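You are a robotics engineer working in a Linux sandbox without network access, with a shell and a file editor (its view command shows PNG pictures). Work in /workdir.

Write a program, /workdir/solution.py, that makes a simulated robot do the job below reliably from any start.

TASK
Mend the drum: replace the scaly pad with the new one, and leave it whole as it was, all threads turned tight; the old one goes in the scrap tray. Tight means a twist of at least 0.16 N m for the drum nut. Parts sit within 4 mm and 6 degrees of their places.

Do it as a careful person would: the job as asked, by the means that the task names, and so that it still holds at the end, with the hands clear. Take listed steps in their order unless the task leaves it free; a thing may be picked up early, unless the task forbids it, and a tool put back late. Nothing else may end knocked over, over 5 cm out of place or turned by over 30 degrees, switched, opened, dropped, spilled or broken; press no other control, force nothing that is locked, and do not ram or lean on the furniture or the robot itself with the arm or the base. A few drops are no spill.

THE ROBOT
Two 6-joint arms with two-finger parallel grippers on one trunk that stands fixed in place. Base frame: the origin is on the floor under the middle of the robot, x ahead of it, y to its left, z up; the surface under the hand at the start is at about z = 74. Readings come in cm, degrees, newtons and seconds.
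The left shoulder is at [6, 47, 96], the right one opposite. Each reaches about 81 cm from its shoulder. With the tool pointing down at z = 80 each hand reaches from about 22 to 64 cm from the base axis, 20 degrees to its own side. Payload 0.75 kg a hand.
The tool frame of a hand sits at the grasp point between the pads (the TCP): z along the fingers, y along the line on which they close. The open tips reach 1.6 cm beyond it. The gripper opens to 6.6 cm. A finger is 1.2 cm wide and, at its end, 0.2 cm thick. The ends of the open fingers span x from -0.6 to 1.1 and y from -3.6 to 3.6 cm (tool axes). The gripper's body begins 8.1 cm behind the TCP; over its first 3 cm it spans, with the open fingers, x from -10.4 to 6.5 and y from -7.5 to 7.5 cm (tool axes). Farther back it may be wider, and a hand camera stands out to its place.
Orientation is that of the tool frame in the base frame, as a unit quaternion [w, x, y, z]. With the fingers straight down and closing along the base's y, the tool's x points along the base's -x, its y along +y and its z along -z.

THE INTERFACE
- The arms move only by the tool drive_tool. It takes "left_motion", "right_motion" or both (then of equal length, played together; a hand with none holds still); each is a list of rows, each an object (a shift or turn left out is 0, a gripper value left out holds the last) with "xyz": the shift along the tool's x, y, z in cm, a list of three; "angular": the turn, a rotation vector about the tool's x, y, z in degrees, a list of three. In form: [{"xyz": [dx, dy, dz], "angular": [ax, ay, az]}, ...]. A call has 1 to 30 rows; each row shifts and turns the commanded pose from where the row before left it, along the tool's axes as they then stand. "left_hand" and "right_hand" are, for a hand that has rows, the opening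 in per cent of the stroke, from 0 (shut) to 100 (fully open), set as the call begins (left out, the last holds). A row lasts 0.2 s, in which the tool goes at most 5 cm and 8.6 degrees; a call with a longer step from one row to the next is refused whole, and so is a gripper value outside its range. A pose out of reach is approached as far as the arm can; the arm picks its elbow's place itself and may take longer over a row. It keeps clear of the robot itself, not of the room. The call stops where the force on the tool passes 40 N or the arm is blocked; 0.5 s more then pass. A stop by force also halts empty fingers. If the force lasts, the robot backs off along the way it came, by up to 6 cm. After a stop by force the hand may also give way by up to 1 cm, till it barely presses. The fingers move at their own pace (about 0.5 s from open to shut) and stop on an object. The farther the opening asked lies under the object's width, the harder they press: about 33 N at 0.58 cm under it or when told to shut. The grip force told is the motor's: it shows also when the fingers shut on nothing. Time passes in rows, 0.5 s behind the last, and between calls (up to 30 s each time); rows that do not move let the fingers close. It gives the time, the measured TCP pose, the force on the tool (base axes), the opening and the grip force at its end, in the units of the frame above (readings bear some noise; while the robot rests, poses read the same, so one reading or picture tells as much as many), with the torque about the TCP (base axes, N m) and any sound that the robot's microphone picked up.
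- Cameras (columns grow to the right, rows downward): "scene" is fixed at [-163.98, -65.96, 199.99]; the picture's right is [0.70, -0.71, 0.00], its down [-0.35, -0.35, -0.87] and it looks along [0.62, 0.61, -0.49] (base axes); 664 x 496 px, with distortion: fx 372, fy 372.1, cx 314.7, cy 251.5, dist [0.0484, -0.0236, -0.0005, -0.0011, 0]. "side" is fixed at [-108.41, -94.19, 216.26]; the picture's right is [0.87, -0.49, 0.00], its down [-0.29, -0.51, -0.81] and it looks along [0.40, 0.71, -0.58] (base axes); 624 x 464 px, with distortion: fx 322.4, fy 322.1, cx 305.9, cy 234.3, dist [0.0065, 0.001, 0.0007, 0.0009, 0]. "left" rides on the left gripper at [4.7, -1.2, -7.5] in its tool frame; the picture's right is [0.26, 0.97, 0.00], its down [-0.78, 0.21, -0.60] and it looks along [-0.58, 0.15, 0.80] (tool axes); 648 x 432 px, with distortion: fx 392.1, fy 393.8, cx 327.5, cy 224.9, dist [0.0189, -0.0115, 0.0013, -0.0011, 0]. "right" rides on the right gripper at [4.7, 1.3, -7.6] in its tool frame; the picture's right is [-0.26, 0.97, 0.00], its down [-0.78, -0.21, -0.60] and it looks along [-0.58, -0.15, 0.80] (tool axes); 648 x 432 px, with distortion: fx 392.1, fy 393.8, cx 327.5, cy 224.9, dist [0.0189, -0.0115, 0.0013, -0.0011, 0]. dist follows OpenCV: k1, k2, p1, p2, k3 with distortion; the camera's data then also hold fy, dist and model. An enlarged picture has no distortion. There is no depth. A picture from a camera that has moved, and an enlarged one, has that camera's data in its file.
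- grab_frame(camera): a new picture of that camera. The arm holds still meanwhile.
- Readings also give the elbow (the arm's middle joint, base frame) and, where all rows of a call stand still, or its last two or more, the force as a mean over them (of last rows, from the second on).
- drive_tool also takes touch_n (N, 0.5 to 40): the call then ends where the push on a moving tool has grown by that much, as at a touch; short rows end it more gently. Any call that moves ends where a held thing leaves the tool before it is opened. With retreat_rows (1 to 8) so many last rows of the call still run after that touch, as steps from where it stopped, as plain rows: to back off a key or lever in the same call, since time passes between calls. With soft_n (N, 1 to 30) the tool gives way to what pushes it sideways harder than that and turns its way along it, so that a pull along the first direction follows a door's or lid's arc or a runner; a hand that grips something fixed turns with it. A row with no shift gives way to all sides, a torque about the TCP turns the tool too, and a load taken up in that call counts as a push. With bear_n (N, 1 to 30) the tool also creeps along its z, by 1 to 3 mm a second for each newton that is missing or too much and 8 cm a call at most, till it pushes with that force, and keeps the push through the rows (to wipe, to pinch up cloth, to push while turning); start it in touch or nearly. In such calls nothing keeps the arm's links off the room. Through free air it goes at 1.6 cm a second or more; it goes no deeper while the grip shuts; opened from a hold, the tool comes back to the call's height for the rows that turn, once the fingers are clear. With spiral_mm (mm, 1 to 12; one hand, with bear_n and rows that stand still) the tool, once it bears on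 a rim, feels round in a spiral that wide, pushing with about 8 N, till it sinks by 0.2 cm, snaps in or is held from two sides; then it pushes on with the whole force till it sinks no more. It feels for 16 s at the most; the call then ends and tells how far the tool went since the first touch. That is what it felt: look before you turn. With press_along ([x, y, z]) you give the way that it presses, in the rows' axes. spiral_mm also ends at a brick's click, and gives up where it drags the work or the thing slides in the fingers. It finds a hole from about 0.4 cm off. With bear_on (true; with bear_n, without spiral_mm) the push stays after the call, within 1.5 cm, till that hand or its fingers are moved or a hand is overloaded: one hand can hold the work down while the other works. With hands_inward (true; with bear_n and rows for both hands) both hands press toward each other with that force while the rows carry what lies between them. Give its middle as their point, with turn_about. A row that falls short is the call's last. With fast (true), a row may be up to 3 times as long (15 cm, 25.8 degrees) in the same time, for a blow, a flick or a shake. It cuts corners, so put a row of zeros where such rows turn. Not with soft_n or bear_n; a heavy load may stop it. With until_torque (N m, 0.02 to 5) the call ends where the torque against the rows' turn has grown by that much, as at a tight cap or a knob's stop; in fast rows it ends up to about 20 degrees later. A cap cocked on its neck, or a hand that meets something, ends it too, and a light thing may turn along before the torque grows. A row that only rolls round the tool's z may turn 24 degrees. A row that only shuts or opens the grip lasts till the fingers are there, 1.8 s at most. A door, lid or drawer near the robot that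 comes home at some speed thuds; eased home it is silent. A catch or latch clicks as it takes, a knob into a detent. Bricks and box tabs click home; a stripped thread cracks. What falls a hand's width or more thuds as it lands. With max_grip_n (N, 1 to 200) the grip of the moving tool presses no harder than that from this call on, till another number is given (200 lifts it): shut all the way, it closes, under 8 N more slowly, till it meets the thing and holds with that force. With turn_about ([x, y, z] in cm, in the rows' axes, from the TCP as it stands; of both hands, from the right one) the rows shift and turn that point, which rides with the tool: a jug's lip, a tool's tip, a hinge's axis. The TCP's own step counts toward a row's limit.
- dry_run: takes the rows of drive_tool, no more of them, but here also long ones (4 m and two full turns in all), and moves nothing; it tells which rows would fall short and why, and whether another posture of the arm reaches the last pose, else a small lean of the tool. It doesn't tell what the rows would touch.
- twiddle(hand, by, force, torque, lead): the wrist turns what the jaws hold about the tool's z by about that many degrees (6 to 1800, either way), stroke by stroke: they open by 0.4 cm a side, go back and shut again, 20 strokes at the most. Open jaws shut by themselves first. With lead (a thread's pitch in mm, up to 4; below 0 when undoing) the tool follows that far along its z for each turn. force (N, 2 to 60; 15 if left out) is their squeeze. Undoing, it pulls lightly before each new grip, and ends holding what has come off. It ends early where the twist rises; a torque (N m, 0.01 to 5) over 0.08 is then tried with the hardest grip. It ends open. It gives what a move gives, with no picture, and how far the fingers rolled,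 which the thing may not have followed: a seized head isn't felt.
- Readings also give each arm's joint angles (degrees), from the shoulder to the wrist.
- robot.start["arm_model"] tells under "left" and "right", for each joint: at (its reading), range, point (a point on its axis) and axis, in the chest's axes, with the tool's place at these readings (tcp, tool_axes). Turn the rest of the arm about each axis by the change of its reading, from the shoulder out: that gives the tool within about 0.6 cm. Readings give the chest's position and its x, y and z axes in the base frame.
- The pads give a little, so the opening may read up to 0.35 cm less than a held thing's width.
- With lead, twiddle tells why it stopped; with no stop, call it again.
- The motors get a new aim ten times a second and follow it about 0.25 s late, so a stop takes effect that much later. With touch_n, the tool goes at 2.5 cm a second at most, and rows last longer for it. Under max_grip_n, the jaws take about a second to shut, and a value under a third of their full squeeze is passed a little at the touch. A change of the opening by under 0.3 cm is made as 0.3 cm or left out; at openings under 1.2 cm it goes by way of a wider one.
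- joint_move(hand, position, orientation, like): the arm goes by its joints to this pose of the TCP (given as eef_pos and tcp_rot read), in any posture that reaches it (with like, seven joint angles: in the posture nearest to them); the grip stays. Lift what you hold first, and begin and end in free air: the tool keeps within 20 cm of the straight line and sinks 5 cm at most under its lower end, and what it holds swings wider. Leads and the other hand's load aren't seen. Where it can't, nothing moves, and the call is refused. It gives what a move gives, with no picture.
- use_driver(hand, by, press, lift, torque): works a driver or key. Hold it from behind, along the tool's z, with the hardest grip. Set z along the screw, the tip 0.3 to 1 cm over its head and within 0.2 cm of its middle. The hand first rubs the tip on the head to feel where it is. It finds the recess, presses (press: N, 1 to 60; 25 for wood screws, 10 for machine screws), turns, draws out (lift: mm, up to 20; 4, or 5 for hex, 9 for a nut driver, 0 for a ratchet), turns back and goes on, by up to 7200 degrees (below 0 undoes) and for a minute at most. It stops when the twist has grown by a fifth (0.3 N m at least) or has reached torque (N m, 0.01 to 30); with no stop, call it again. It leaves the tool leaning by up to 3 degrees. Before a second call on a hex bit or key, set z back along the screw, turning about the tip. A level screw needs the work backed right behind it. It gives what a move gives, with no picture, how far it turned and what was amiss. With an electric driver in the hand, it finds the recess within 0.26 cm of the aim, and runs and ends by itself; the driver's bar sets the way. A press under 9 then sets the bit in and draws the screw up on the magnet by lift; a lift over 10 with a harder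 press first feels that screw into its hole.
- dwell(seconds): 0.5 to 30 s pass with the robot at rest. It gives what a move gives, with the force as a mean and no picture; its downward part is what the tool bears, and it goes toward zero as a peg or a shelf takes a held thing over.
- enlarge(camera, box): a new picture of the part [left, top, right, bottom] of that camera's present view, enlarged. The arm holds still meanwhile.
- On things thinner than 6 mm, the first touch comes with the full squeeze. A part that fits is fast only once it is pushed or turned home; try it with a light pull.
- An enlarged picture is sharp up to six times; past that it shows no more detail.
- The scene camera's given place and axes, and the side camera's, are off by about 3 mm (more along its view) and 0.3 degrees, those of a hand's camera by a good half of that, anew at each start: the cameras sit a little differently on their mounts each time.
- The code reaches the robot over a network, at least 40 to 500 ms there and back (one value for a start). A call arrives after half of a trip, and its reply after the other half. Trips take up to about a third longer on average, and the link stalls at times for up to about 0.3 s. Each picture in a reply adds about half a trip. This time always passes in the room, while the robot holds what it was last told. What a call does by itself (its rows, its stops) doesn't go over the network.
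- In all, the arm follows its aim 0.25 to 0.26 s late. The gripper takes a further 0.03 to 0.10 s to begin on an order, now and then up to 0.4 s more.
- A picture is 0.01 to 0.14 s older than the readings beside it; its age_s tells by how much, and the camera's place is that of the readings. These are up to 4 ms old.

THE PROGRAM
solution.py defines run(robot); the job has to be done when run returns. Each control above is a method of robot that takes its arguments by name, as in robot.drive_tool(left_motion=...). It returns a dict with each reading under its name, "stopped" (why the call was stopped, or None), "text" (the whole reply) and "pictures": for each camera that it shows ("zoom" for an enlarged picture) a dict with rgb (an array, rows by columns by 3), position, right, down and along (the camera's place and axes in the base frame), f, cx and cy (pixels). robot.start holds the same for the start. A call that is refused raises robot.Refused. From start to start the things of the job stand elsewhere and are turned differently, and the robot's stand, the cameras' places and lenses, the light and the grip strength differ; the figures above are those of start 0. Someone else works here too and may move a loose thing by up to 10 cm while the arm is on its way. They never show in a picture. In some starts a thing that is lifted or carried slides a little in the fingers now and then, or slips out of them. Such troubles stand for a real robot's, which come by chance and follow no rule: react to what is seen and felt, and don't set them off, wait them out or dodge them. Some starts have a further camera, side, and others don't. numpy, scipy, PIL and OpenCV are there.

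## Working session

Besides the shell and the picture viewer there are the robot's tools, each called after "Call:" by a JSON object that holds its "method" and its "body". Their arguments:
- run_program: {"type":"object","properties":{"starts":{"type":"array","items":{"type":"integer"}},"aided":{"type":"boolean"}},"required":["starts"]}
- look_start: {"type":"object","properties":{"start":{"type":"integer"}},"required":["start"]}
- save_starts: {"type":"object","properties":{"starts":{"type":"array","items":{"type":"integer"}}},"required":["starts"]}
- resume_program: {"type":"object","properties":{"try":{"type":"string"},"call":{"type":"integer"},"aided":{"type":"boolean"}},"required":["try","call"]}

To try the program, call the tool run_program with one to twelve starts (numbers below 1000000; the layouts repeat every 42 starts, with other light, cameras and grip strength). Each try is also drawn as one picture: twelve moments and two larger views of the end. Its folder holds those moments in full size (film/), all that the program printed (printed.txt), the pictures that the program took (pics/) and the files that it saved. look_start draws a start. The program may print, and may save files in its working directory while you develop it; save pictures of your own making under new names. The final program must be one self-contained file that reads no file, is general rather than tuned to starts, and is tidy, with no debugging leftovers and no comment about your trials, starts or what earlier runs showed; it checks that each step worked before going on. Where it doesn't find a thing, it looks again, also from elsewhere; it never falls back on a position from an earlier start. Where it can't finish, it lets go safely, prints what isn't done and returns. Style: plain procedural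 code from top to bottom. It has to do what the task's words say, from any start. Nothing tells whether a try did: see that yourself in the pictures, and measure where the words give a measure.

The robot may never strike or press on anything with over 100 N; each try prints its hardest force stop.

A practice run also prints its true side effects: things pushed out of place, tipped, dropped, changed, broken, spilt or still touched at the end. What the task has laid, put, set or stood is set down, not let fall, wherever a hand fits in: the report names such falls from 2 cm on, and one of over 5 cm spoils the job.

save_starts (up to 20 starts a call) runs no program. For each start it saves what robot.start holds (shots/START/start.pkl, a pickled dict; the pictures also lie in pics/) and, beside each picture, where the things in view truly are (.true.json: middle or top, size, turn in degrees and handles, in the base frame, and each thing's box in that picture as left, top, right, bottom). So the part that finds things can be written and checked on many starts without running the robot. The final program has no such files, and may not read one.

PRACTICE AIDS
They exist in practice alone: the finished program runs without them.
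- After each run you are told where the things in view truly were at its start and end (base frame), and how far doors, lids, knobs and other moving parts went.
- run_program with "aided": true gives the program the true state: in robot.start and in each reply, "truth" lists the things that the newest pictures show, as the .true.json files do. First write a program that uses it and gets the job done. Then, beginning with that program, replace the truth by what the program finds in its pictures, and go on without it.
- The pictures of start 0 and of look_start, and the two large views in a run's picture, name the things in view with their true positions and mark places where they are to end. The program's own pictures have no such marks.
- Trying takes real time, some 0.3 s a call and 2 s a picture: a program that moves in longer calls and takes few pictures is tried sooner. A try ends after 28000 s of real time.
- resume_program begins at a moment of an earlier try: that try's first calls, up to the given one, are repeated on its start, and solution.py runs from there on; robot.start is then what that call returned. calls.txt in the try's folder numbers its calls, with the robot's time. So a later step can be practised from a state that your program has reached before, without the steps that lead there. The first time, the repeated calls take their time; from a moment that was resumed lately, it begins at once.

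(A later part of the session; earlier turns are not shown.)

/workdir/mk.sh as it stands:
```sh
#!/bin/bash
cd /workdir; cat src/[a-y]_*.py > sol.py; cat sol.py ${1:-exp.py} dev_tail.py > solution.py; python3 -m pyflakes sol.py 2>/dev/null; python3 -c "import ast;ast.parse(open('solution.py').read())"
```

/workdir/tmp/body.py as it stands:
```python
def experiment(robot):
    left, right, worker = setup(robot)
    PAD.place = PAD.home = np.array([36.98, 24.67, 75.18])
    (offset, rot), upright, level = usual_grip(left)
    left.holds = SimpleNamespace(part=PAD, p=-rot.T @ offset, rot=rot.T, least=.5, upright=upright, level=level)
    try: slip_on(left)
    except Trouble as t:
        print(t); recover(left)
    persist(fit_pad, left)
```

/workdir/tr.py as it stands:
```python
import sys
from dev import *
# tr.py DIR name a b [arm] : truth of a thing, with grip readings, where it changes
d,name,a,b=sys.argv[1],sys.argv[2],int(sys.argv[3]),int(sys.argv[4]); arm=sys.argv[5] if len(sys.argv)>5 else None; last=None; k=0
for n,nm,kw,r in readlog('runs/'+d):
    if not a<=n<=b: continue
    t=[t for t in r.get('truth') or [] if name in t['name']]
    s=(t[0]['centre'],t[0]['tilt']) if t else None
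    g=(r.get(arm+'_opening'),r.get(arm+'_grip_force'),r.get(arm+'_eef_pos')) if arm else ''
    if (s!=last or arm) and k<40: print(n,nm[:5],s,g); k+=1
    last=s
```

View /workdir/runs/080_start40/film.png

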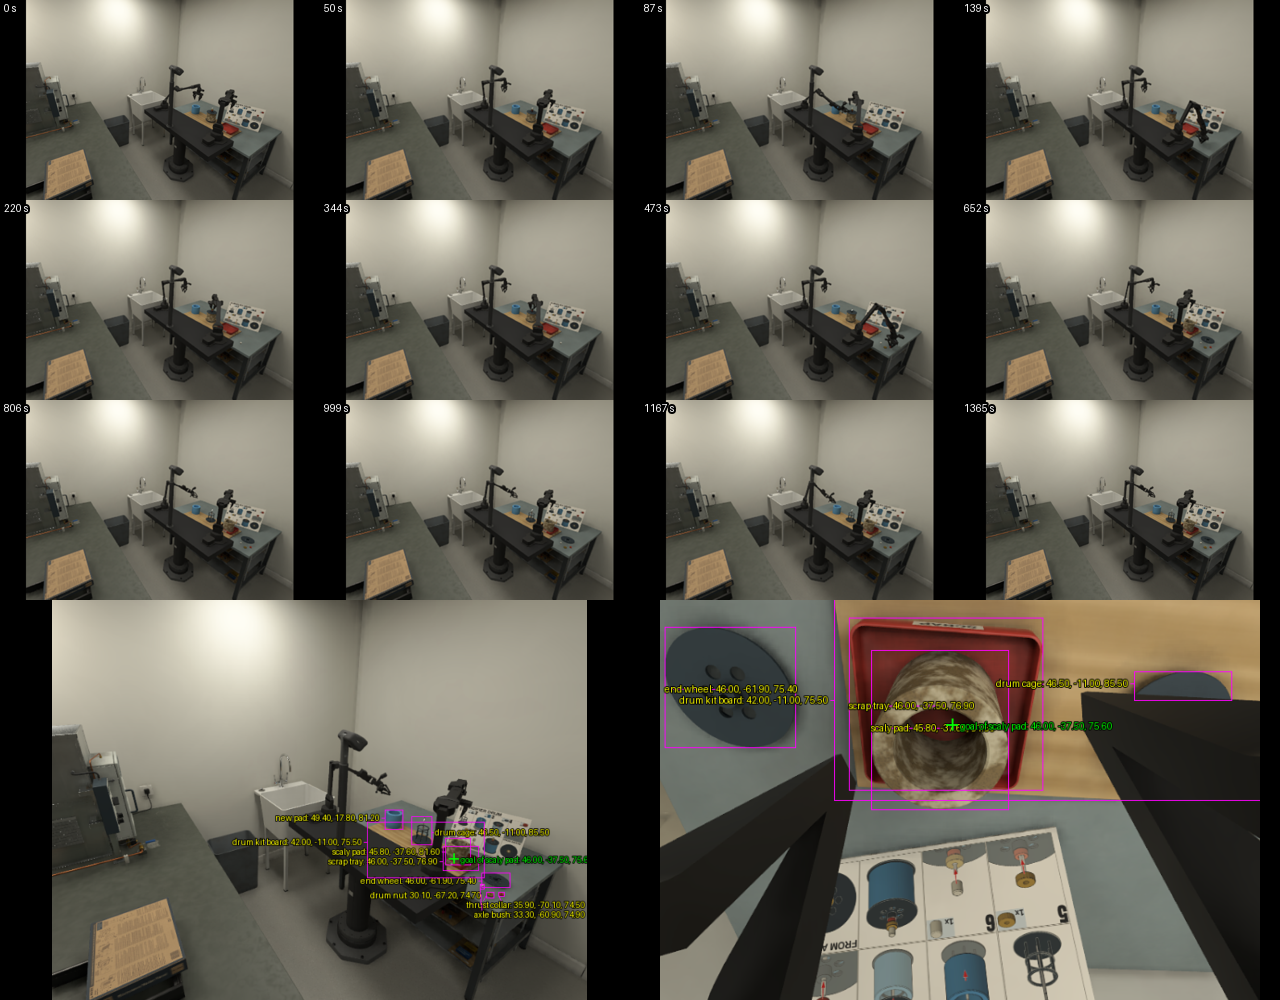

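```bash
cd /workdir && ls runs/080_start40 runs/080_start40/pics | head -150 | tr '\n' ' '; echo; head -5 runs/080_start40/calls.txt | cut -c1-250; grep -n -i "stop" runs/080_start222/calls.txt | cut -c1-300 | head -20; cat exp.py; cat dev_tail.py; cat mkexp.py
```

```text
runs/080_start40: calls.txt film film.png pics printed.txt solution.py  runs/080_start40/pics: 000_left.json 000_left.png 000_right.json 000_right.png 000_scene.json 000_scene.png 000_side.json 000_side.png 001_left.json 001_left.png 002_right.json 002_right.png 007_left.json 007_left.png 010_left.json 010_left.png 012_left.json 012_left.png 015_left.json 015_left.png 017_left.json 017_left.png 020_left.json 020_left.png 024_right.json 024_right.png 026_right.json 026_right.png 029_right.json 029_right.png 031_right.json 031_right.png 034_right.json 034_right.png 036_right.json 036_right.png 040_right.json 040_right.png 043_right.json 043_right.png 045_right.json 045_right.png 083_right.json 083_right.png 100_right.json 100_right.png 121_right.json 121_right.png 123_right.json 123_right.png 126_right.json 126_right.png 128_right.json 128_right.png 191_right.json 191_right.png 193_right.json 193_right.png 195_right.json 195_right.png 197_right.json 197_right.png 233_right.json 233_right.png 243_right.json 243_right.png 249_right.json 249_right.png 252_right.json 252_right.png 273_right.json 273_right.png 276_right.json 276_right.png 278_right.json 278_right.png 292_right.json 292_right.png 295_right.json 295_right.png 314_right.json 314_right.png 316_right.json 316_right.png 318_right.json 318_right.png 338_right.json 338_right.png 342_right.json 342_right.png 359_right.json 359_right.png 361_right.json 361_right.png 406_right.json 406_right.png 408_right.json 408_right.png 411_left.json 411_left.png 415_left.json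 415_left.png 419_left.json 419_left.png 431_right.json 431_right.png 457_left.json 457_left.png 470_right.json 470_right.png 498_left.json 498_left.png 503_left.json 503_left.png 506_left.json 506_left.png 519_right.json 519_right.png 546_left.json 546_left.png 548_left.json 548_left.png 553_left.json 553_left.png 556_left.json 556_left.png 569_right.json 569_right.png 596_left.json 596_left.png 600_left.json 600_left.png 603_left.json 603_left.png 621_right.json 621_right.png 648_left.json 648_left.png 652_left.json 652_left.png 655_left.json 
1 0.3 s grab_frame
2 1.0 s grab_frame
3 4.6 s drive_tool
4 6.1 s drive_tool
5 9.1 s drive_tool
TRACE_ENTER = ['calibrate', 'choose_places', 'search', 'find_tray', 'nut_rise', 'see_on_axle', 'pinch', 'lift_off', 'set_down', 'pick_up', 'thread_on', 'put_on', 'hold_down', 'pull_bush', 'unscrew', 'tighten', 'press_home', 'pinch_pad', 'scrap_pad', 'fit_pad', 'hover', 'turn_tight', 'let_go', 'slide', 'park', 'put_back', 'free_hand', 'hunt', 'examine', 'rescue', 'see_pad', 'raise_pad', 'stand_pad', 'slip_on', 'see_hanging', 'turn_wheel']


# ======== development wrapper ========
import pickle, time, functools, os
np.set_printoptions(precision=2, suppress=True, linewidth=200)
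class Log:
    def __init__(s, robot):
        s.robot = robot; s.n = 0; s.start = robot.start; s.Refused = robot.Refused; s.truth = {}
        s.f = open('log.pkl', 'wb'); s.put(0, 'start', {}, robot.start)
    def put(s, n, name, k, r):
        d = dict(r)
        if 'pictures' in d:
            d['pictures'] = {c: dict(p, rgb=cv2.imencode('.png', p['rgb'])[1]) for c, p in d['pictures'].items()}
        if name in ('grab_frame', 'enlarge') and hasattr(link, 'arms'):
            d['arms'] = {a.name: dict(offset=a.offset, eye=getattr(a, 'eye', None), drum=a.drum, holds=a.holds and dict(vars(a.holds), part=a.holds.part.name)) for a in link.arms}
        d['where'] = list(STACK)
        pickle.dump((n, name, k, d), s.f); s.f.flush()
        for t in r.get('truth') or []: s.truth[t['name']] = t
    def __getattr__(s, name):
        f = getattr(s.robot, name)
        def g(**k):
            s.n += 1
            r = f(**k); s.put(s.n, name, k, r)
            ex = [l for l in r['text'].split('\n') if l.startswith(('heard', 'stopped')) or 'out of reach' in l]
            if ex: note('!!', [e[:170] for e in ex])
            return r
        return g
STACK = []
NOTES = open('notes.txt', 'w')
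def short(x):
    if isinstance(x, SimpleNamespace):
        if hasattr(x, 'support'): return '<%s t%s seen %.2f sup %.2f>' % (x.p, np.round(np.degrees(x.rot[:2, 2]), 1), x.seen, x.support)
        return getattr(x, 'name', '_')
    if isinstance(x, (list, tuple)): return '[' + ','.join(short(y) for y in x) + ']'
    if isinstance(x, np.ndarray) and x.size > 6: return 'M'
    if isinstance(x, (float, np.floating)): return '%.2f' % x
    return str(x)
def note(*a):
    NOTES.write('%4d %6.1f %s%s\n' % (link.robot.n, link.now['clock'], ' ' * len(STACK), ' '.join(x if isinstance(x, str) else short(x) if not isinstance(x, list) else str(x) for x in a))); NOTES.flush()
def trace(name, enter=False, after=None):
    f = globals()[name]
    @functools.wraps(f)
    def g(*a, **k):
        if enter: note('>', name, short(a))
        STACK.append(name); n0 = link.robot.n
        try: r = f(*a, **k)
        except Trouble as e:
            STACK.pop(); note('x', name, repr(e)); raise
        STACK.pop(); note(name, '' if enter else short(a), '->', short(r), '(%d)' % (link.robot.n - n0), after(r, *a) if after else '')
        return r
    globals()[name] = g
def tru(name):
    t = link.robot.truth.get(name)
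    return '%s %s t%s' % (name, t['centre'], t['tilt']) if t else ''
def miss(r, arm, p, rot, *a):
    P, R = pose(arm); return 'miss %s %s' % (P - p, np.round(turn_vector(R @ rot.T), 1))
for n in TRACE_ENTER:
    if n in globals(): trace(n, True)
trace('locate', after=lambda r, v, part, *a: tru(part.name)); trace('refit', after=lambda r, v, part, *a: tru(getattr(part, 'name', '')))
trace('roll', after=lambda r, arm, *a: 'j5 %.0f twist %.2f load %.1f %s' % (wound(arm), torque(arm), load(arm), pose(arm)[0])); trace('see_held', after=lambda r, arm, *a: '%s %s' % (arm.holds.p, np.round(np.degrees(arm.holds.rot[:2, 2]), 1)))
trace('locate_pad', after=lambda r, v, part, *a: tru(part.name)); trace('settle', after=miss); trace('travel', after=miss); trace('grip', after=lambda r, arm, *a: link.now[arm.name + '_grip_force'])
trace('dive', after=lambda r, arm, *a: '%s load %.1f' % (pose(arm)[0], load(arm))); trace('ease', after=lambda r, arm, *a: '%s load %.1f' % (pose(arm)[0], load(arm)))
trace('fit_offsets', after=lambda r, arms: ' '.join('%s %s' % (a.offset, a.drum) for a in arms) + ' maxres %.1f' % abs(r[6 * len(arms):]).max())
_run = globals().get('run'); _new_arm = new_arm
def new_arm(*a):
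    arm = _new_arm(*a); link.arms = [x for x in getattr(link, 'arms', []) if x.name != arm.name] + [arm]; return arm
def run(robot):
    log = Log(robot); link.robot = log; link.now = robot.start; t = time.process_time()
    try: (globals().get('experiment') or _run)(log)
    finally: print('calls', log.n, 'clock', link.now['clock'], 'cpu %.0f' % (time.process_time() - t))
"""mkexp.py RUN CALL body.py : experiment that restores arms and parts as of that call"""
import sys,subprocess
from lib import *
run,c,body=sys.argv[1],int(sys.argv[2]),sys.argv[3]
src=subprocess.run(['python3','state.py',run,str(c)],capture_output=True,text=True).stdout
L=readlog('runs/'+run); T={}; first={}
for n,name,k,r in L:
    if n<=c:
        for t in r.get('truth') or []:
            if 'centre' in t: T[t['name']]=t; first.setdefault(t['name'],t)
ax=first['scaly pad']['centre']
s='def setup(robot):\n    left, right = restore(robot); left.mate, right.mate = right, left\n    worker = min((left, right), key=lambda arm: np.linalg.norm(arm.drum - arm.shoulder))\n'
for v,p in (('WHEEL',WHEEL),('COLLAR',COLLAR),('NUT',NUT),('BUSH',BUSH),('PAD',PAD),('OLD_PAD',OLD_PAD)):
    t=T.get(p.name); pl=[t['centre'][0],t['centre'][1],t['foot_top_z'][0]] if t else [ax[0],ax[1],p.seat]
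    s+='    %s.place = %s.home = np.array(%r, float); %s.fallen = %s.missed = False; %s.axes = UPRIGHT; %s.spin = None\n'%(v,v,pl,v,v,v,v)
s+='    return left, right, worker\n'
open('exp1.py','w').write(open('exp_tools.py').read()+src+s+open(body).read()); print(s)
print(subprocess.run(['./mk.sh','exp1.py'],capture_output=True,text=True))
```

```bash
cd /workdir && python3 - <<'E'
import cv2,glob,numpy as np
fs=sorted(glob.glob('runs/080_start40/pics/*_right.png'))
fs=[f for f in fs if int(f.split('/')[-1][:3])>420]
print(fs)
ims=[cv2.resize(cv2.imread(f),(486,324)) for f in fs[:9]]
while len(ims)%3: ims.append(ims[0]*0)
cv2.imwrite('tmp/m.png',np.vstack([np.hstack(ims[i:i+3]) for i in range(0,len(ims),3)]))
E
grep -c . runs/080_start222/calls.txt; ls runs/080_start222/pics | grep png | tr '\n' ' '
```

```text
['runs/080_start40/pics/431_right.png', 'runs/080_start40/pics/470_right.png', 'runs/080_start40/pics/519_right.png', 'runs/080_start40/pics/569_right.png', 'runs/080_start40/pics/621_right.png', 'runs/080_start40/pics/673_right.png', 'runs/080_start40/pics/722_right.png', 'runs/080_start40/pics/773_right.png', 'runs/080_start40/pics/775_right.png', 'runs/080_start40/pics/777_right.png']
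864
000_left.png 000_right.png 000_scene.png 000_side.png 001_left.png 002_right.png 007_left.png 009_left.png 012_left.png 014_left.png 016_left.png 019_left.png 022_right.png 025_right.png 027_right.png 029_right.png 032_right.png 034_right.png 038_left.png 040_left.png 043_left.png 077_left.png 092_left.png 110_left.png 112_left.png 115_left.png 117_left.png 207_left.png 221_left.png 226_left.png 229_left.png 235_left.png 237_left.png 239_left.png 242_left.png 244_left.png 245_zoom.png 248_left.png 249_zoom.png 251_left.png 252_zoom.png 254_left.png 257_left.png 264_left.png 268_left.png 288_left.png 290_left.png 292_left.png 306_left.png 310_left.png 326_left.png 329_left.png 331_left.png 348_left.png 351_left.png 369_right.png 371_right.png 413_right.png 415_right.png 417_right.png 419_right.png 421_right.png 423_right.png 426_left.png 432_left.png 441_right.png 478_left.png 481_left.png 483_left.png 494_left.png 498_left.png 583_left.png 585_left.png 599_left.png 602_left.png 604_left.png 615_left.png 618_left.png 653_left.png 657_left.png 662_left.png 668_left.png 671_left.png 701_left.png 703_left.png 705_left.png 841_left.png 844_left.png 846_left.png 857_left.png 860_left.png 920_left.png 
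```

View /workdir/tmp/m.png

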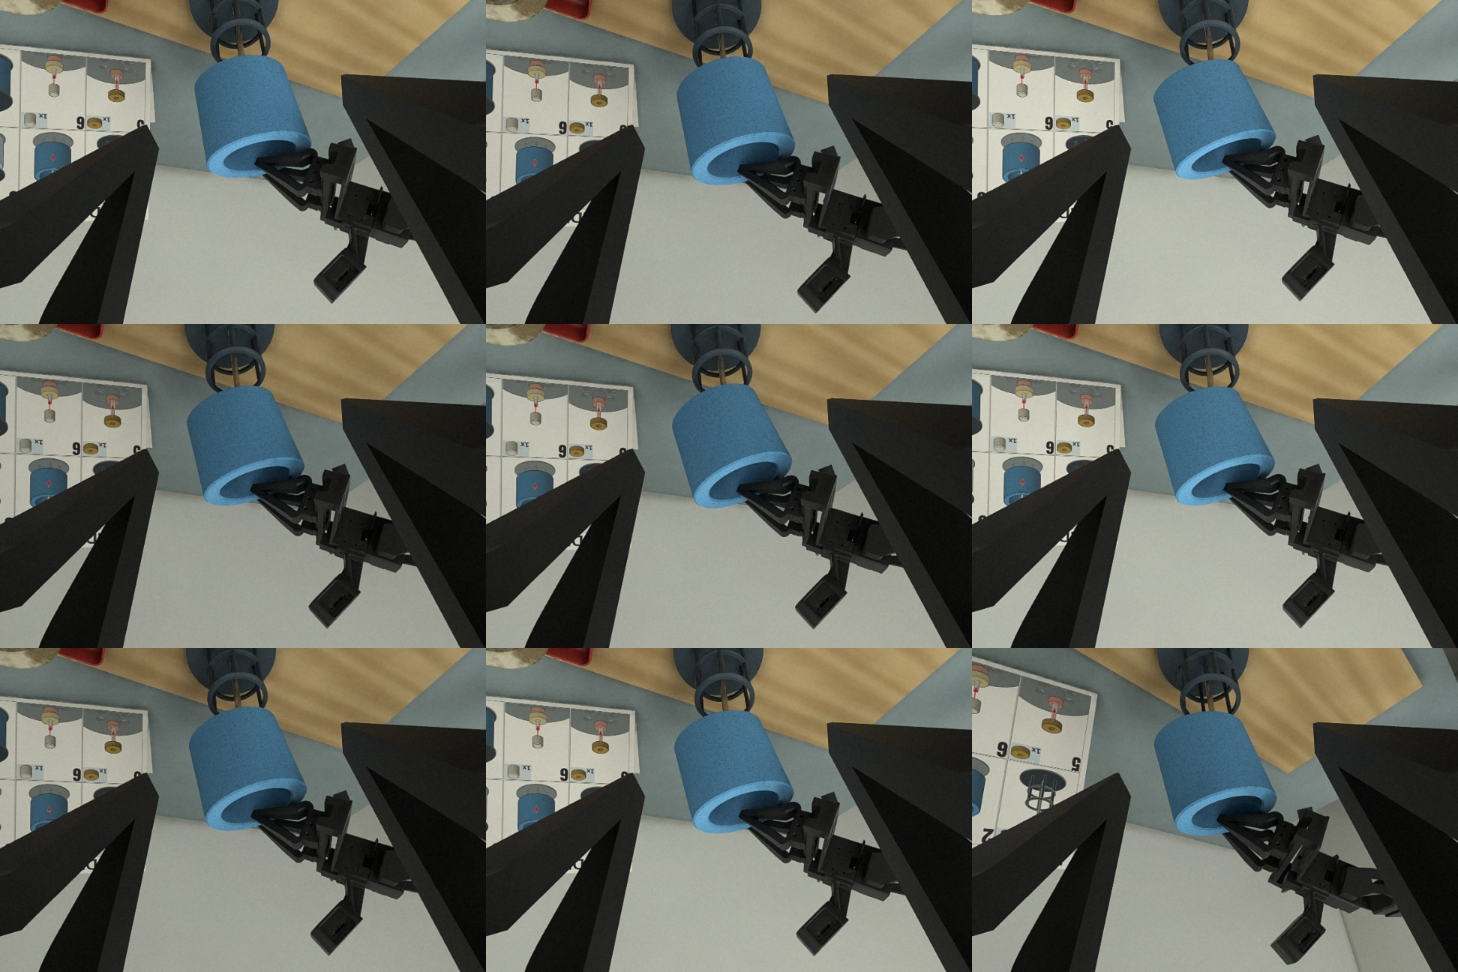

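```bash
cd /workdir && cp sol.py old/final_080.py && ./mk.sh && tail -3 solution.py
```

```text
    log = Log(robot); link.robot = log; link.now = robot.start; t = time.process_time()
    try: (globals().get('experiment') or _run)(log)
    finally: print('calls', log.n, 'clock', link.now['clock'], 'cpu %.0f' % (time.process_time() - t))
```

Call:
{"method": "run_program", "body": {"starts": [40,82,222,124], "aided": true}}

```text
start 40: the program ran to its end; ended at 1284 s after 694 calls; force stops 0; side effects: none; picture: runs/081_start40/film.png
truly, at the start (base frame, cm): new pad middle [48.3, 19.1, 81.2], turned -80.0 degrees; end wheel middle [46.5, -11.0, 90.0], turned -90.0 degrees; scaly pad middle [46.5, -11.0, 83.4], turned -90.0 degrees; scrap top [46.0, -37.5, 75.6], turned -90.0 degrees; scrap tray middle [46.0, -37.5, 76.9], turned -90.0 degrees; drum cage middle [46.5, -11.0, 85.5], turned -90.0 degrees; drum kit board middle [42.0, -11.0, 75.5], turned -90.0 degrees; drum leaflet middle [78.5, -38.0, 87.3], turned -75.0 degrees
truly, at the end (base frame, cm): new pad middle [49.1, 18.4, 81.2], turned -87.0 degrees; end wheel middle [46.2, -62.6, 75.4], turned -149.0 degrees; drum nut middle [32.6, -62.8, 74.7], turned -51.0 degrees; axle bush middle [29.1, -69.9, 74.9], turned -174.0 degrees; scaly pad middle [45.9, -37.3, 81.6], turned -88.0 degrees; scrap top [46.0, -37.5, 75.6], turned -90.0 degrees; scrap tray middle [46.0, -37.5, 76.9], turned -90.0 degrees; drum cage middle [46.5, -11.0, 85.5], turned -91.0 degrees; drum kit board middle [42.0, -11.0, 75.5], turned -90.0 degrees
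Mishap: the new pad has slid in the fingers
Mishap: the new pad has slid in the fingers
Mishap: the new pad has slid in the fingers
Mishap: the new pad has slid in the fingers
Mishap: the new pad has slid in the fingers
Mishap: the new pad has slid in the fingers
Mishap: the new pad has slid in the fingers
Mishap: the new pad has slid in the fingers
Stopped, as the new pad has slid in the fingers.
Not done: fit the new pad; put back the end wheel; turn the end wheel as it was; put back the thrust collar; put back the drum nut; tighten the drum nut; put back the axle bush
calls 694 clock 1283.3 cpu 25

start 82: the program ran to its end; ended at 1445 s after 888 calls; force stops 0; side effects: none; picture: runs/081_start82/film.png
truly, at the start (base frame, cm): new pad middle [48.3, 19.1, 81.2], turned -80.0 degrees; end wheel middle [46.5, -11.0, 90.0], turned -90.0 degrees; thrust collar middle [46.5, -11.0, 91.9], turned -90.0 degrees; drum nut middle [46.5, -11.0, 93.1], turned -90.0 degrees; axle bush middle [46.5, -11.0, 95.0], turned -90.0 degrees; scaly pad middle [46.5, -11.0, 83.4], turned -90.0 degrees; scrap top [46.0, -37.5, 75.6], turned -90.0 degrees; drum cage middle [46.5, -11.0, 85.5], turned -90.0 degrees; drum kit board middle [42.0, -11.0, 75.5], turned -90.0 degrees; scrap tray middle [46.0, -37.5, 76.9], turned -90.0 degrees
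truly, at the end (base frame, cm): new pad middle [46.5, -11.0, 83.4], turned -90.0 degrees; end wheel middle [46.5, -11.0, 90.0], turned -88.0 degrees; drum nut middle [46.5, -11.0, 93.1], turned -5.0 degrees; axle bush middle [46.5, -11.0, 95.0], turned -91.0 degrees; scaly pad middle [46.2, -37.5, 81.6], turned -88.0 degrees; scrap top [46.0, -37.5, 75.6], turned -90.0 degrees; scrap tray middle [46.0, -37.5, 76.9], turned -90.0 degrees; drum cage middle [46.5, -11.0, 85.5], turned -92.0 degrees; drum kit board middle [42.0, -11.0, 75.5], turned -90.0 degrees
Mishap: the new pad has slid in the fingers
Mishap: the new pad has slid in the fingers
Mishap: the new pad slipped out of the fingers
The drum is mended.
calls 888 clock 1444.8 cpu 25

start 222: the program ran to its end; ended at 1056 s after 840 calls; force stops 0; side effects: none; picture: runs/081_start222/film.png
truly, at the start (base frame, cm): new pad middle [44.6, 23.4, 81.2], turned 95.0 degrees; end wheel middle [41.5, 4.0, 90.0], turned -90.0 degrees; thrust collar middle [41.5, 4.0, 91.9], turned -90.0 degrees; drum nut middle [41.5, 4.0, 93.1], turned -90.0 degrees; axle bush middle [41.5, 4.0, 95.0], turned -90.0 degrees; scaly pad middle [41.5, 4.0, 83.4], turned -90.0 degrees; scrap top [41.0, -22.5, 75.6], turned -90.0 degrees; drum cage middle [41.5, 4.0, 85.5], turned -90.0 degrees; drum kit board middle [37.0, 4.0, 75.5], turned -90.0 degrees; scrap tray middle [41.0, -22.5, 76.9], turned -90.0 degrees
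truly, at the end (base frame, cm): new pad middle [41.5, 4.0, 83.4], turned 95.0 degrees; end wheel middle [41.5, 4.0, 90.0], turned -91.0 degrees; thrust collar middle [41.5, 4.0, 91.9], turned -65.0 degrees; drum nut middle [41.5, 4.0, 93.1], turned -170.0 degrees; axle bush middle [41.5, 4.0, 95.0], turned -96.0 degrees; scaly pad middle [41.5, -22.4, 81.6], turned -90.0 degrees; scrap top [41.0, -22.5, 75.6], turned -90.0 degrees; scrap tray middle [41.0, -22.5, 76.9], turned -90.0 degrees
Mishap: the drum nut slipped out of the fingers
The drum is mended.
calls 840 clock 1055.7 cpu 36

start 124: the program ran to its end; ended at 1008 s after 770 calls; force stops 0; side effects: none; picture: runs/081_start124/film.png
truly, at the start (base frame, cm): new pad middle [48.3, 19.1, 81.2], turned -80.0 degrees; end wheel middle [46.5, -11.0, 90.0], turned -90.0 degrees; thrust collar middle [46.5, -11.0, 91.9], turned -90.0 degrees; drum nut middle [46.5, -11.0, 93.1], turned -90.0 degrees; axle bush middle [46.5, -11.0, 95.0], turned -90.0 degrees; scaly pad middle [46.5, -11.0, 83.4], turned -90.0 degrees; scrap top [46.0, -37.5, 75.6], turned -90.0 degrees; drum cage middle [46.5, -11.0, 85.5], turned -90.0 degrees; drum kit board middle [42.0, -11.0, 75.5], turned -90.0 degrees
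truly, at the end (base frame, cm): new pad middle [46.6, -10.9, 83.4], turned -89.0 degrees; end wheel middle [46.6, -11.0, 90.0], turned -91.0 degrees; drum nut middle [46.5, -11.0, 93.1], turned 9.0 degrees; axle bush middle [46.5, -11.0, 95.0], turned -92.0 degrees; scaly pad middle [45.6, -37.4, 81.6], turned -88.0 degrees; scrap top [46.0, -37.5, 75.6], turned -90.0 degrees; scrap tray middle [46.0, -37.5, 76.9], turned -90.0 degrees; drum cage middle [46.5, -11.0, 85.5], turned -93.0 degrees; drum kit board middle [42.0, -11.0, 75.5], turned -90.0 degrees
Mishap: the new pad catches on the cage
Mishap: the new pad slipped out of the fingers
Mishap: the right arm could not get to [ 48. -10. 101.]
The drum is mended.
calls 770 clock 1007.9 cpu 20
```

```bash
cd /workdir && for s in 40 82 124; do echo == $s; grep -n "see_hanging\|pinch_pad\|x \|slip_on\|grip \[left" runs/081_start$s/notes.txt | grep -v "> " | awk -F: '{print $2 $3}' | cut -c1-170 | sed -n '1,200p' | grep -v "^ *[0-3][0-9][0-9] \|^ *[0-9][0-9] " | head -50; done; grep -h "see_hanging  ->" runs/07[89]*/notes.txt | cut -c1-80
```

```text
== 40
 421  767.5  x slip_on Trouble('the new pad has slid in the fingers')
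 422  771.2 x fit_pad Trouble('the new pad has slid in the fingers')
 468  856.9  x slip_on Trouble('the new pad has slid in the fingers')
 469  860.7 x fit_pad Trouble('the new pad has slid in the fingers')
 516  949.9  x slip_on Trouble('the new pad has slid in the fingers')
 517  954.2 x fit_pad Trouble('the new pad has slid in the fingers')
 567 1046.9  x slip_on Trouble('the new pad has slid in the fingers')
 568 1050.6 x fit_pad Trouble('the new pad has slid in the fingers')
 619 1144.1  x slip_on Trouble('the new pad has slid in the fingers')
 620 1148.3 x fit_pad Trouble('the new pad has slid in the fingers')
 665 1232.5  x slip_on Trouble('the new pad has slid in the fingers')
 666 1236.0 x fit_pad Trouble('the new pad has slid in the fingers')
== 82
== 124
 492  666.3  x see_on_axle OutOfReach('the right arm could not get to [ 48. -10. 101.]')
 492  666.3 x turn_wheel OutOfReach('the right arm could not get to [ 48. -10. 101.]')
 369  557.3   see_hanging  -> [0.14,0.88] (2) 
 392  626.9   see_hanging  -> [0.25,3.75] (2) 
 322  480.4   see_hanging  -> [0.05,0.89] (2) 
 346  487.9   see_hanging  -> [-0.03,0.32] (2) 
 306  466.8   see_hanging  -> [0.25,0.42] (2) 
 353  481.3   see_hanging  -> [0.12,1.78] (2) 
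 345  549.6   see_hanging  -> [0.04,0.10] (2) 
 327  466.2   see_hanging  -> [0.48,0.92] (2) 
 321  490.1   see_hanging  -> [0.20,0.39] (2) 
 373  555.7   see_hanging  -> [0.09,0.93] (2) 
 317  563.9   see_hanging  -> [0.12,0.79] (2) 
 362  494.2   see_hanging  -> [0.06,0.88] (2) 
 328  547.6   see_hanging  -> [0.31,3.80] (2) 
 342  506.9   see_hanging  -> [0.25,0.64] (2) 
 328  537.9   see_hanging  -> [0.09,1.39] (2) 
 346  564.7   see_hanging  -> [-0.18,0.74] (2) 
 333  503.3   see_hanging  -> [0.14,1.12] (2) 
 331  515.3   see_hanging  -> [0.09,0.45] (2) 
 330  499.5   see_hanging  -> [-0.10,0.52] (2) 
 332  535.3   see_hanging  -> [0.08,1.97] (2) 
 336  454.5   see_hanging  -> [-0.03,0.41] (2) 
 347  543.2   see_hanging  -> [0.02,1.22] (2) 
 351  585.0   see_hanging  -> [0.30,1.01] (2) 
 317  521.2   see_hanging  -> [-0.20,0.51] (2) 
```

```bash
cd /workdir && cat tmp/tr.py; cat tmp/st.py; grep -n "> fit_pad" runs/081_start*/notes.txt | head -20
```

```text
import sys,pickle
run=sys.argv[1]; a,b=int(sys.argv[2]),int(sys.argv[3]); names=sys.argv[4].split(',')
f=open('runs/%s/log.pkl'%run,'rb')
while True:
    try: n,name,k,d=pickle.load(f)
    except EOFError: break
    if a<=n<=b:
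        print(n,d['where'][-2:],' | '.join('%s %s t%s'%(t['name'],t.get('centre'),t.get('tilt')) for t in d.get('truth') or [] if t['name'] in names))
import sys,pickle,numpy as np
np.set_printoptions(precision=2,suppress=True,linewidth=200)
run,a,b,side=sys.argv[1],int(sys.argv[2]),int(sys.argv[3]),sys.argv[4]
f=open('runs/%s/log.pkl'%run,'rb'); prev=None
while True:
    try: n,name,k,d=pickle.load(f)
    except EOFError: break
    if side+'_eef_pos' not in d: continue
    q=np.array(d[side+'_joint angles'])[[0,1,3,4,5,6]]
    if a<=n<=b and name=='drive_tool':
        rows=k.get(side+'_motion',[]); s=sum((np.array(r.get('xyz',[0,0,0])) for r in rows),np.zeros(3))
        print(n,len(rows),s,np.array(d[side+'_eef_pos']),q-prev,np.array(d[side+'_ft_force']))
    prev=q
runs/081_start124/notes.txt:382: 323  440.9 > fit_pad [left]
runs/081_start124/notes.txt:440: 368  508.6 > fit_pad [left]
runs/081_start222/notes.txt:382: 320  430.0 > fit_pad [left]
runs/081_start40/notes.txt:383: 315  559.4 > fit_pad [left]
runs/081_start40/notes.txt:445: 361  647.6 > fit_pad [left]
runs/081_start40/notes.txt:507: 406  734.2 > fit_pad [left]
runs/081_start40/notes.txt:559: 446  812.5 > fit_pad [left]
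runs/081_start40/notes.txt:621: 494  904.3 > fit_pad [left]
runs/081_start40/notes.txt:683: 544 1000.7 > fit_pad [left]
runs/081_start40/notes.txt:745: 595 1095.3 > fit_pad [left]
runs/081_start40/notes.txt:807: 643 1188.3 > fit_pad [left]
runs/081_start82/notes.txt:383: 326  552.1 > fit_pad [left]
runs/081_start82/notes.txt:445: 372  638.4 > fit_pad [left]
runs/081_start82/notes.txt:493: 396  688.2 > fit_pad [left]
```

```bash
cd /workdir && grep -h "see_hanging  ->" runs/081_start{40,82,124}/notes.txt | cut -c1-80; sed -n 383,445p runs/081_start40/notes.txt | cut -c1-190; python3 tmp/tr.py 081_start40 315 345 "new pad"
```

```text
 338  604.8   see_hanging  -> [0.12,8.79] (2) 
 382  690.1   see_hanging  -> [0.07,5.67] (2) 
 421  767.5   see_hanging  -> [-0.05,11.56] (2) 
 468  856.9   see_hanging  -> [0.28,7.64] (2) 
 516  949.9   see_hanging  -> [0.24,8.33] (2) 
 567 1046.9   see_hanging  -> [0.33,9.28] (2) 
 619 1144.1   see_hanging  -> [-0.10,11.10] (2) 
 665 1232.5   see_hanging  -> [0.15,10.67] (2) 
 347  594.4   see_hanging  -> [0.17,5.59] (2) 
 387  669.7   see_hanging  -> [0.28,12.43] (2) 
 422  740.7   see_hanging  -> [0.24,4.59] (2) 
 339  467.4   see_hanging  -> [0.06,4.10] (2) 
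 384  536.1   see_hanging  -> [0.20,5.43] (2) 
 315  559.4 > fit_pad [left]
 315  559.4  > see_pad [left,new pad]
 316  561.4   travel [left,[ 38.4   22.47 112.46],M,3.00] -> True (1) miss [-0.27 -0.39 -0.1 ] [ 0.2 -0.3 -0.1]
 317  561.4   locate_pad [_,new pad] -> <[49.08 19.58 75.25] t[-0.3  0. ] seen 1.00 sup 0.99> (0) new pad [48.3, 19.1, 81.2] t0
 317  561.4  see_pad  -> None (2) 
 317  561.4  > pinch_pad [left,new pad,True]
 318  565.1   travel [left,[ 52.7   23.27 102.  ],M,3.00] -> True (1) miss [-0.34  0.31  0.15] [ 0.6  0.7 -0.3]
 319  566.9   travel [left,[52.7  23.27 90.28],M,3.00] -> True (1) miss [ 0.18 -0.37 -0.24] [-0.5 -0.3  0.6]
 320  568.6   settle [left,[52.7  23.27 89.88],M,0.20,0.50,3] -> None (1) miss [ 0.04 -0.1   0.  ] [-0.3  0.  -0.1]
 321  568.6  pinch_pad  -> False (4) 
 321  568.6  > see_pad [left,new pad]
 322  571.2   travel [left,[ 52.74  23.18 102.  ],M,3.00] -> True (1) miss [-0.02  0.17  0.2 ] [-0.1 -0.8 -0.3]
 323  574.2   travel [left,[ 38.78  22.94 112.41],M,3.00] -> True (1) miss [-0.04 -0.15  0.03] [ 0.4 -0.4  0.1]
 324  574.2   locate_pad [_,new pad] -> <[49.05 19.58 75.21] t[-0.2 -0.1] seen 1.00 sup 0.99> (0) new pad [48.3, 19.1, 81.2] t0
 324  574.2  see_pad  -> None (3) 
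 324  574.2  > pinch_pad [left,new pad,True]
 325  577.9   travel [left,[ 52.67  23.27 102.  ],M,3.00] -> True (1) miss [-0.19 -0.06 -0.28] [ 0.4  0.5 -0.2]
 326  579.6   travel [left,[52.67 23.27 90.24],M,3.00] -> True (1) miss [ 0.15 -0.12  0.17] [-0.2  0.1  0.3]
 327  581.0   settle [left,[52.67 23.27 89.84],M,0.20,0.50,3] -> None (1) miss [ 0.06 -0.02  0.09] [0.  0.1 0.5]
 328  582.7   travel [left,[52.67 23.27 87.54],M,1.00] -> True (1) miss [-0.02 -0.16  0.28] [-0.3 -0.2 -0.1]
 331  587.3   settle [left,[52.67 23.27 87.24],M,0.10,0.15,6] -> None (3) miss [ 0.03 -0.05  0.08] [-0.1  0.  -0.5]
 332  589.9   grip [left,0,9] -> 1.82 (1) 5.30
 332  589.9  pinch_pad  -> True (8) 
 332  589.9  > raise_pad [left]
 333  592.5   travel [left,[52.87 23.25 94.45],M,1.00] -> True (1) miss [ 0.07  0.1  -0.22] [ 0.3 -0.2  0.2]
 334  596.4   travel [left,[ 52.87  23.25 112.13],M,1.50] -> True (1) miss [-0.25 -0.22  0.08] [-0.   0.1 -0.3]
 334  596.4  raise_pad  -> None (2) 
 334  596.4  > slip_on [left]
 335  600.4   travel [left,[ 51.24  -6.85 112.14],M,2.00] -> True (1) miss [ 0.34 -0.12 -0.69] [ 0.7  0.1 -0.2]
 336  602.6   travel [left,[ 51.24  -6.85 103.74],M,1.50] -> True (1) miss [-0.1  -0.01 -0.5 ] [0.7 0.1 0.3]
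 336  602.6   > see_hanging [left]
 337  604.8    travel [right,[ 30.86 -21.71 115.66],M,3.00] -> True (1) miss [ 0.22 -0.04 -0.15] [-0.5  0.2 -0.5]
 338  604.8   see_hanging  -> [0.12,8.79] (2) 
 338  604.8  x slip_on Trouble('the new pad has slid in the fingers')
 339  608.7  travel [right,[ 36.07 -36.08 110.  ],M,3.00] -> True (1) miss [ 0.4  -0.08 -0.44] [0.2 0.2 0. ]
 339  608.7 x fit_pad Trouble('the new pad has slid in the fingers')
 339  608.7 > free_hand [left]
 339  608.7  > raise_pad [left]
 339  608.7   > slide [left,[ 51.02  -6.91 106.37],M]
 340  610.4    travel [left,[ 51.02  -6.91 104.37],M,0.70] -> True (1) miss [-0.04 -0.12 -0.01] [-0.4  0.2 -0.1]
 340  610.4    settle [left,[ 51.02  -6.91 104.37],M,0.15,0.50,2] -> None (0) miss [-0.04 -0.12 -0.01] [-0.4  0.2 -0.1]
 341  611.7    travel [left,[ 51.02  -6.91 105.37],M,0.70] -> True (1) miss [ 0.01 -0.02  0.11] [ 0.1 -0.3 -0.2]
 341  611.7    settle [left,[ 51.02  -6.91 105.37],M,0.15,0.50,2] -> None (0) miss [ 0.01 -0.02  0.11] [ 0.1 -0.3 -0.2]
 342  613.0    travel [left,[ 51.02  -6.91 106.37],M,0.70] -> True (1) miss [ 0.    0.08 -0.08] [0.2 0.1 0.2]
 342  613.0    settle [left,[ 51.02  -6.91 106.37],M,0.15,0.50,2] -> None (0) miss [ 0.    0.08 -0.08] [0.2 0.1 0.2]
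 342  613.0   slide  -> True (3) 
 343  615.4   travel [left,[ 51.02  -6.91 112.83],M,1.00] -> True (1) miss [0.01 0.07 0.3 ] [-0.2 -0.3  0.1]
 344  616.6   travel [left,[ 51.02  -6.91 112.83],M,1.50] -> True (1) miss [-0.04  0.   -0.45] [ 0.6  0.4 -0.3]
 344  616.6  raise_pad  -> None (5) 
 344  616.6  > stand_pad [left]
 345  620.6   travel [left,[ 52.27  22.64 112.83],M,2.00] -> True (1) miss [-0.05  0.57  0.19] [-1.5 -0.3  0.5]
 346  623.9   travel [left,[52.27 22.64 92.53],M,2.00] -> True (1) miss [ 0.   -0.29  0.15] [-0.   0.1 -0.3]
 348  627.8   settle [left,[52.27 22.64 89.23],M,0.30,0.40,4] -> None (2) miss [ 0.04 -0.03  0.17] [ 0.6  0.4 -0.3]
 354  636.1   dive [left,2.50] -> False (6) [52.34 22.85 88.31] load 2.6
 356  638.9   ease [left] -> None (2) [52.27 22.87 88.21] load 0.2
 357  640.6   grip [left,3.30] -> 3.29 (1) 0.00
 358  642.8   travel [left,[51.56 23.83 92.98],M,1.00] -> True (1) miss [-0.15 -0.13 -0.31] [-0.3  0.7  0.2]
 359  644.4   travel [left,[50.2  25.47 99.6 ],M,3.00] -> True (1) miss [0.2  0.06 0.16] [-0.2 -0.3  0. ]
 359  644.4  stand_pad  -> None (15) 
 360  646.2  grip [left,4.29] -> 4.30 (1) 0.10
 361  647.6  travel [left,[ 50.39  25.63 102.  ],M,2.00] -> True (1) miss [-0.03  0.05 -0.11] [-0.1  0.1  0.3]
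 361  647.6 free_hand  -> None (22) 
 361  647.6 > fit_pad [left]
315 ['travel'] new pad [48.3, 19.1, 81.2] t0
316 ['see_pad', 'travel'] new pad [48.3, 19.1, 81.2] t0
317 ['fit_pad', 'see_pad'] new pad [48.3, 19.1, 81.2] t0
318 ['pinch_pad', 'travel'] new pad [48.3, 19.1, 81.2] t0
319 ['pinch_pad', 'travel'] new pad [48.3, 19.1, 81.2] t0
320 ['pinch_pad', 'settle'] new pad [48.3, 19.1, 81.2] t0
321 ['fit_pad', 'pinch_pad'] new pad [48.3, 19.1, 81.2] t0
322 ['see_pad', 'travel'] new pad [48.3, 19.1, 81.2] t0
323 ['see_pad', 'travel'] new pad [48.3, 19.1, 81.2] t0
324 ['fit_pad', 'see_pad'] new pad [48.3, 19.1, 81.2] t0
325 ['pinch_pad', 'travel'] new pad [48.3, 19.1, 81.2] t0
326 ['pinch_pad', 'travel'] new pad [48.3, 19.1, 81.2] t0
327 ['pinch_pad', 'settle'] new pad [48.3, 19.1, 81.2] t0
328 ['pinch_pad', 'travel'] new pad [48.3, 19.1, 81.2] t0
329 ['pinch_pad', 'settle'] new pad [48.3, 19.2, 81.1] t1
330 ['pinch_pad', 'settle'] new pad [48.3, 19.2, 81.1] t1
331 ['pinch_pad', 'settle'] new pad [48.3, 19.2, 81.1] t1
332 ['pinch_pad', 'grip'] new pad [47.9, 19.5, 81.3] t3
333 ['raise_pad', 'travel'] new pad [49.3, 19.5, 87.8] t6
334 ['raise_pad', 'travel'] new pad [49.7, 19.0, 105.8] t9
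335 ['slip_on', 'travel'] new pad [48.6, -11.0, 105.3] t9
336 ['slip_on', 'travel'] new pad [48.1, -10.9, 97.2] t8
337 ['see_hanging', 'travel'] new pad [48.1, -10.9, 97.2] t9
338 ['slip_on', 'see_hanging'] new pad [48.1, -10.9, 97.2] t9
339 ['fit_pad', 'travel'] new pad [48.1, -10.9, 97.3] t9
340 ['slide', 'travel'] new pad [48.0, -11.1, 98.3] t9
341 ['slide', 'travel'] new pad [48.1, -11.0, 99.4] t9
342 ['slide', 'travel'] new pad [48.1, -10.9, 100.2] t9
343 ['raise_pad', 'travel'] new pad [48.3, -11.0, 107.0] t9
344 ['raise_pad', 'travel'] new pad [48.1, -11.0, 106.3] t9
345 ['stand_pad', 'travel'] new pad [49.7, 19.0, 106.7] t10
```

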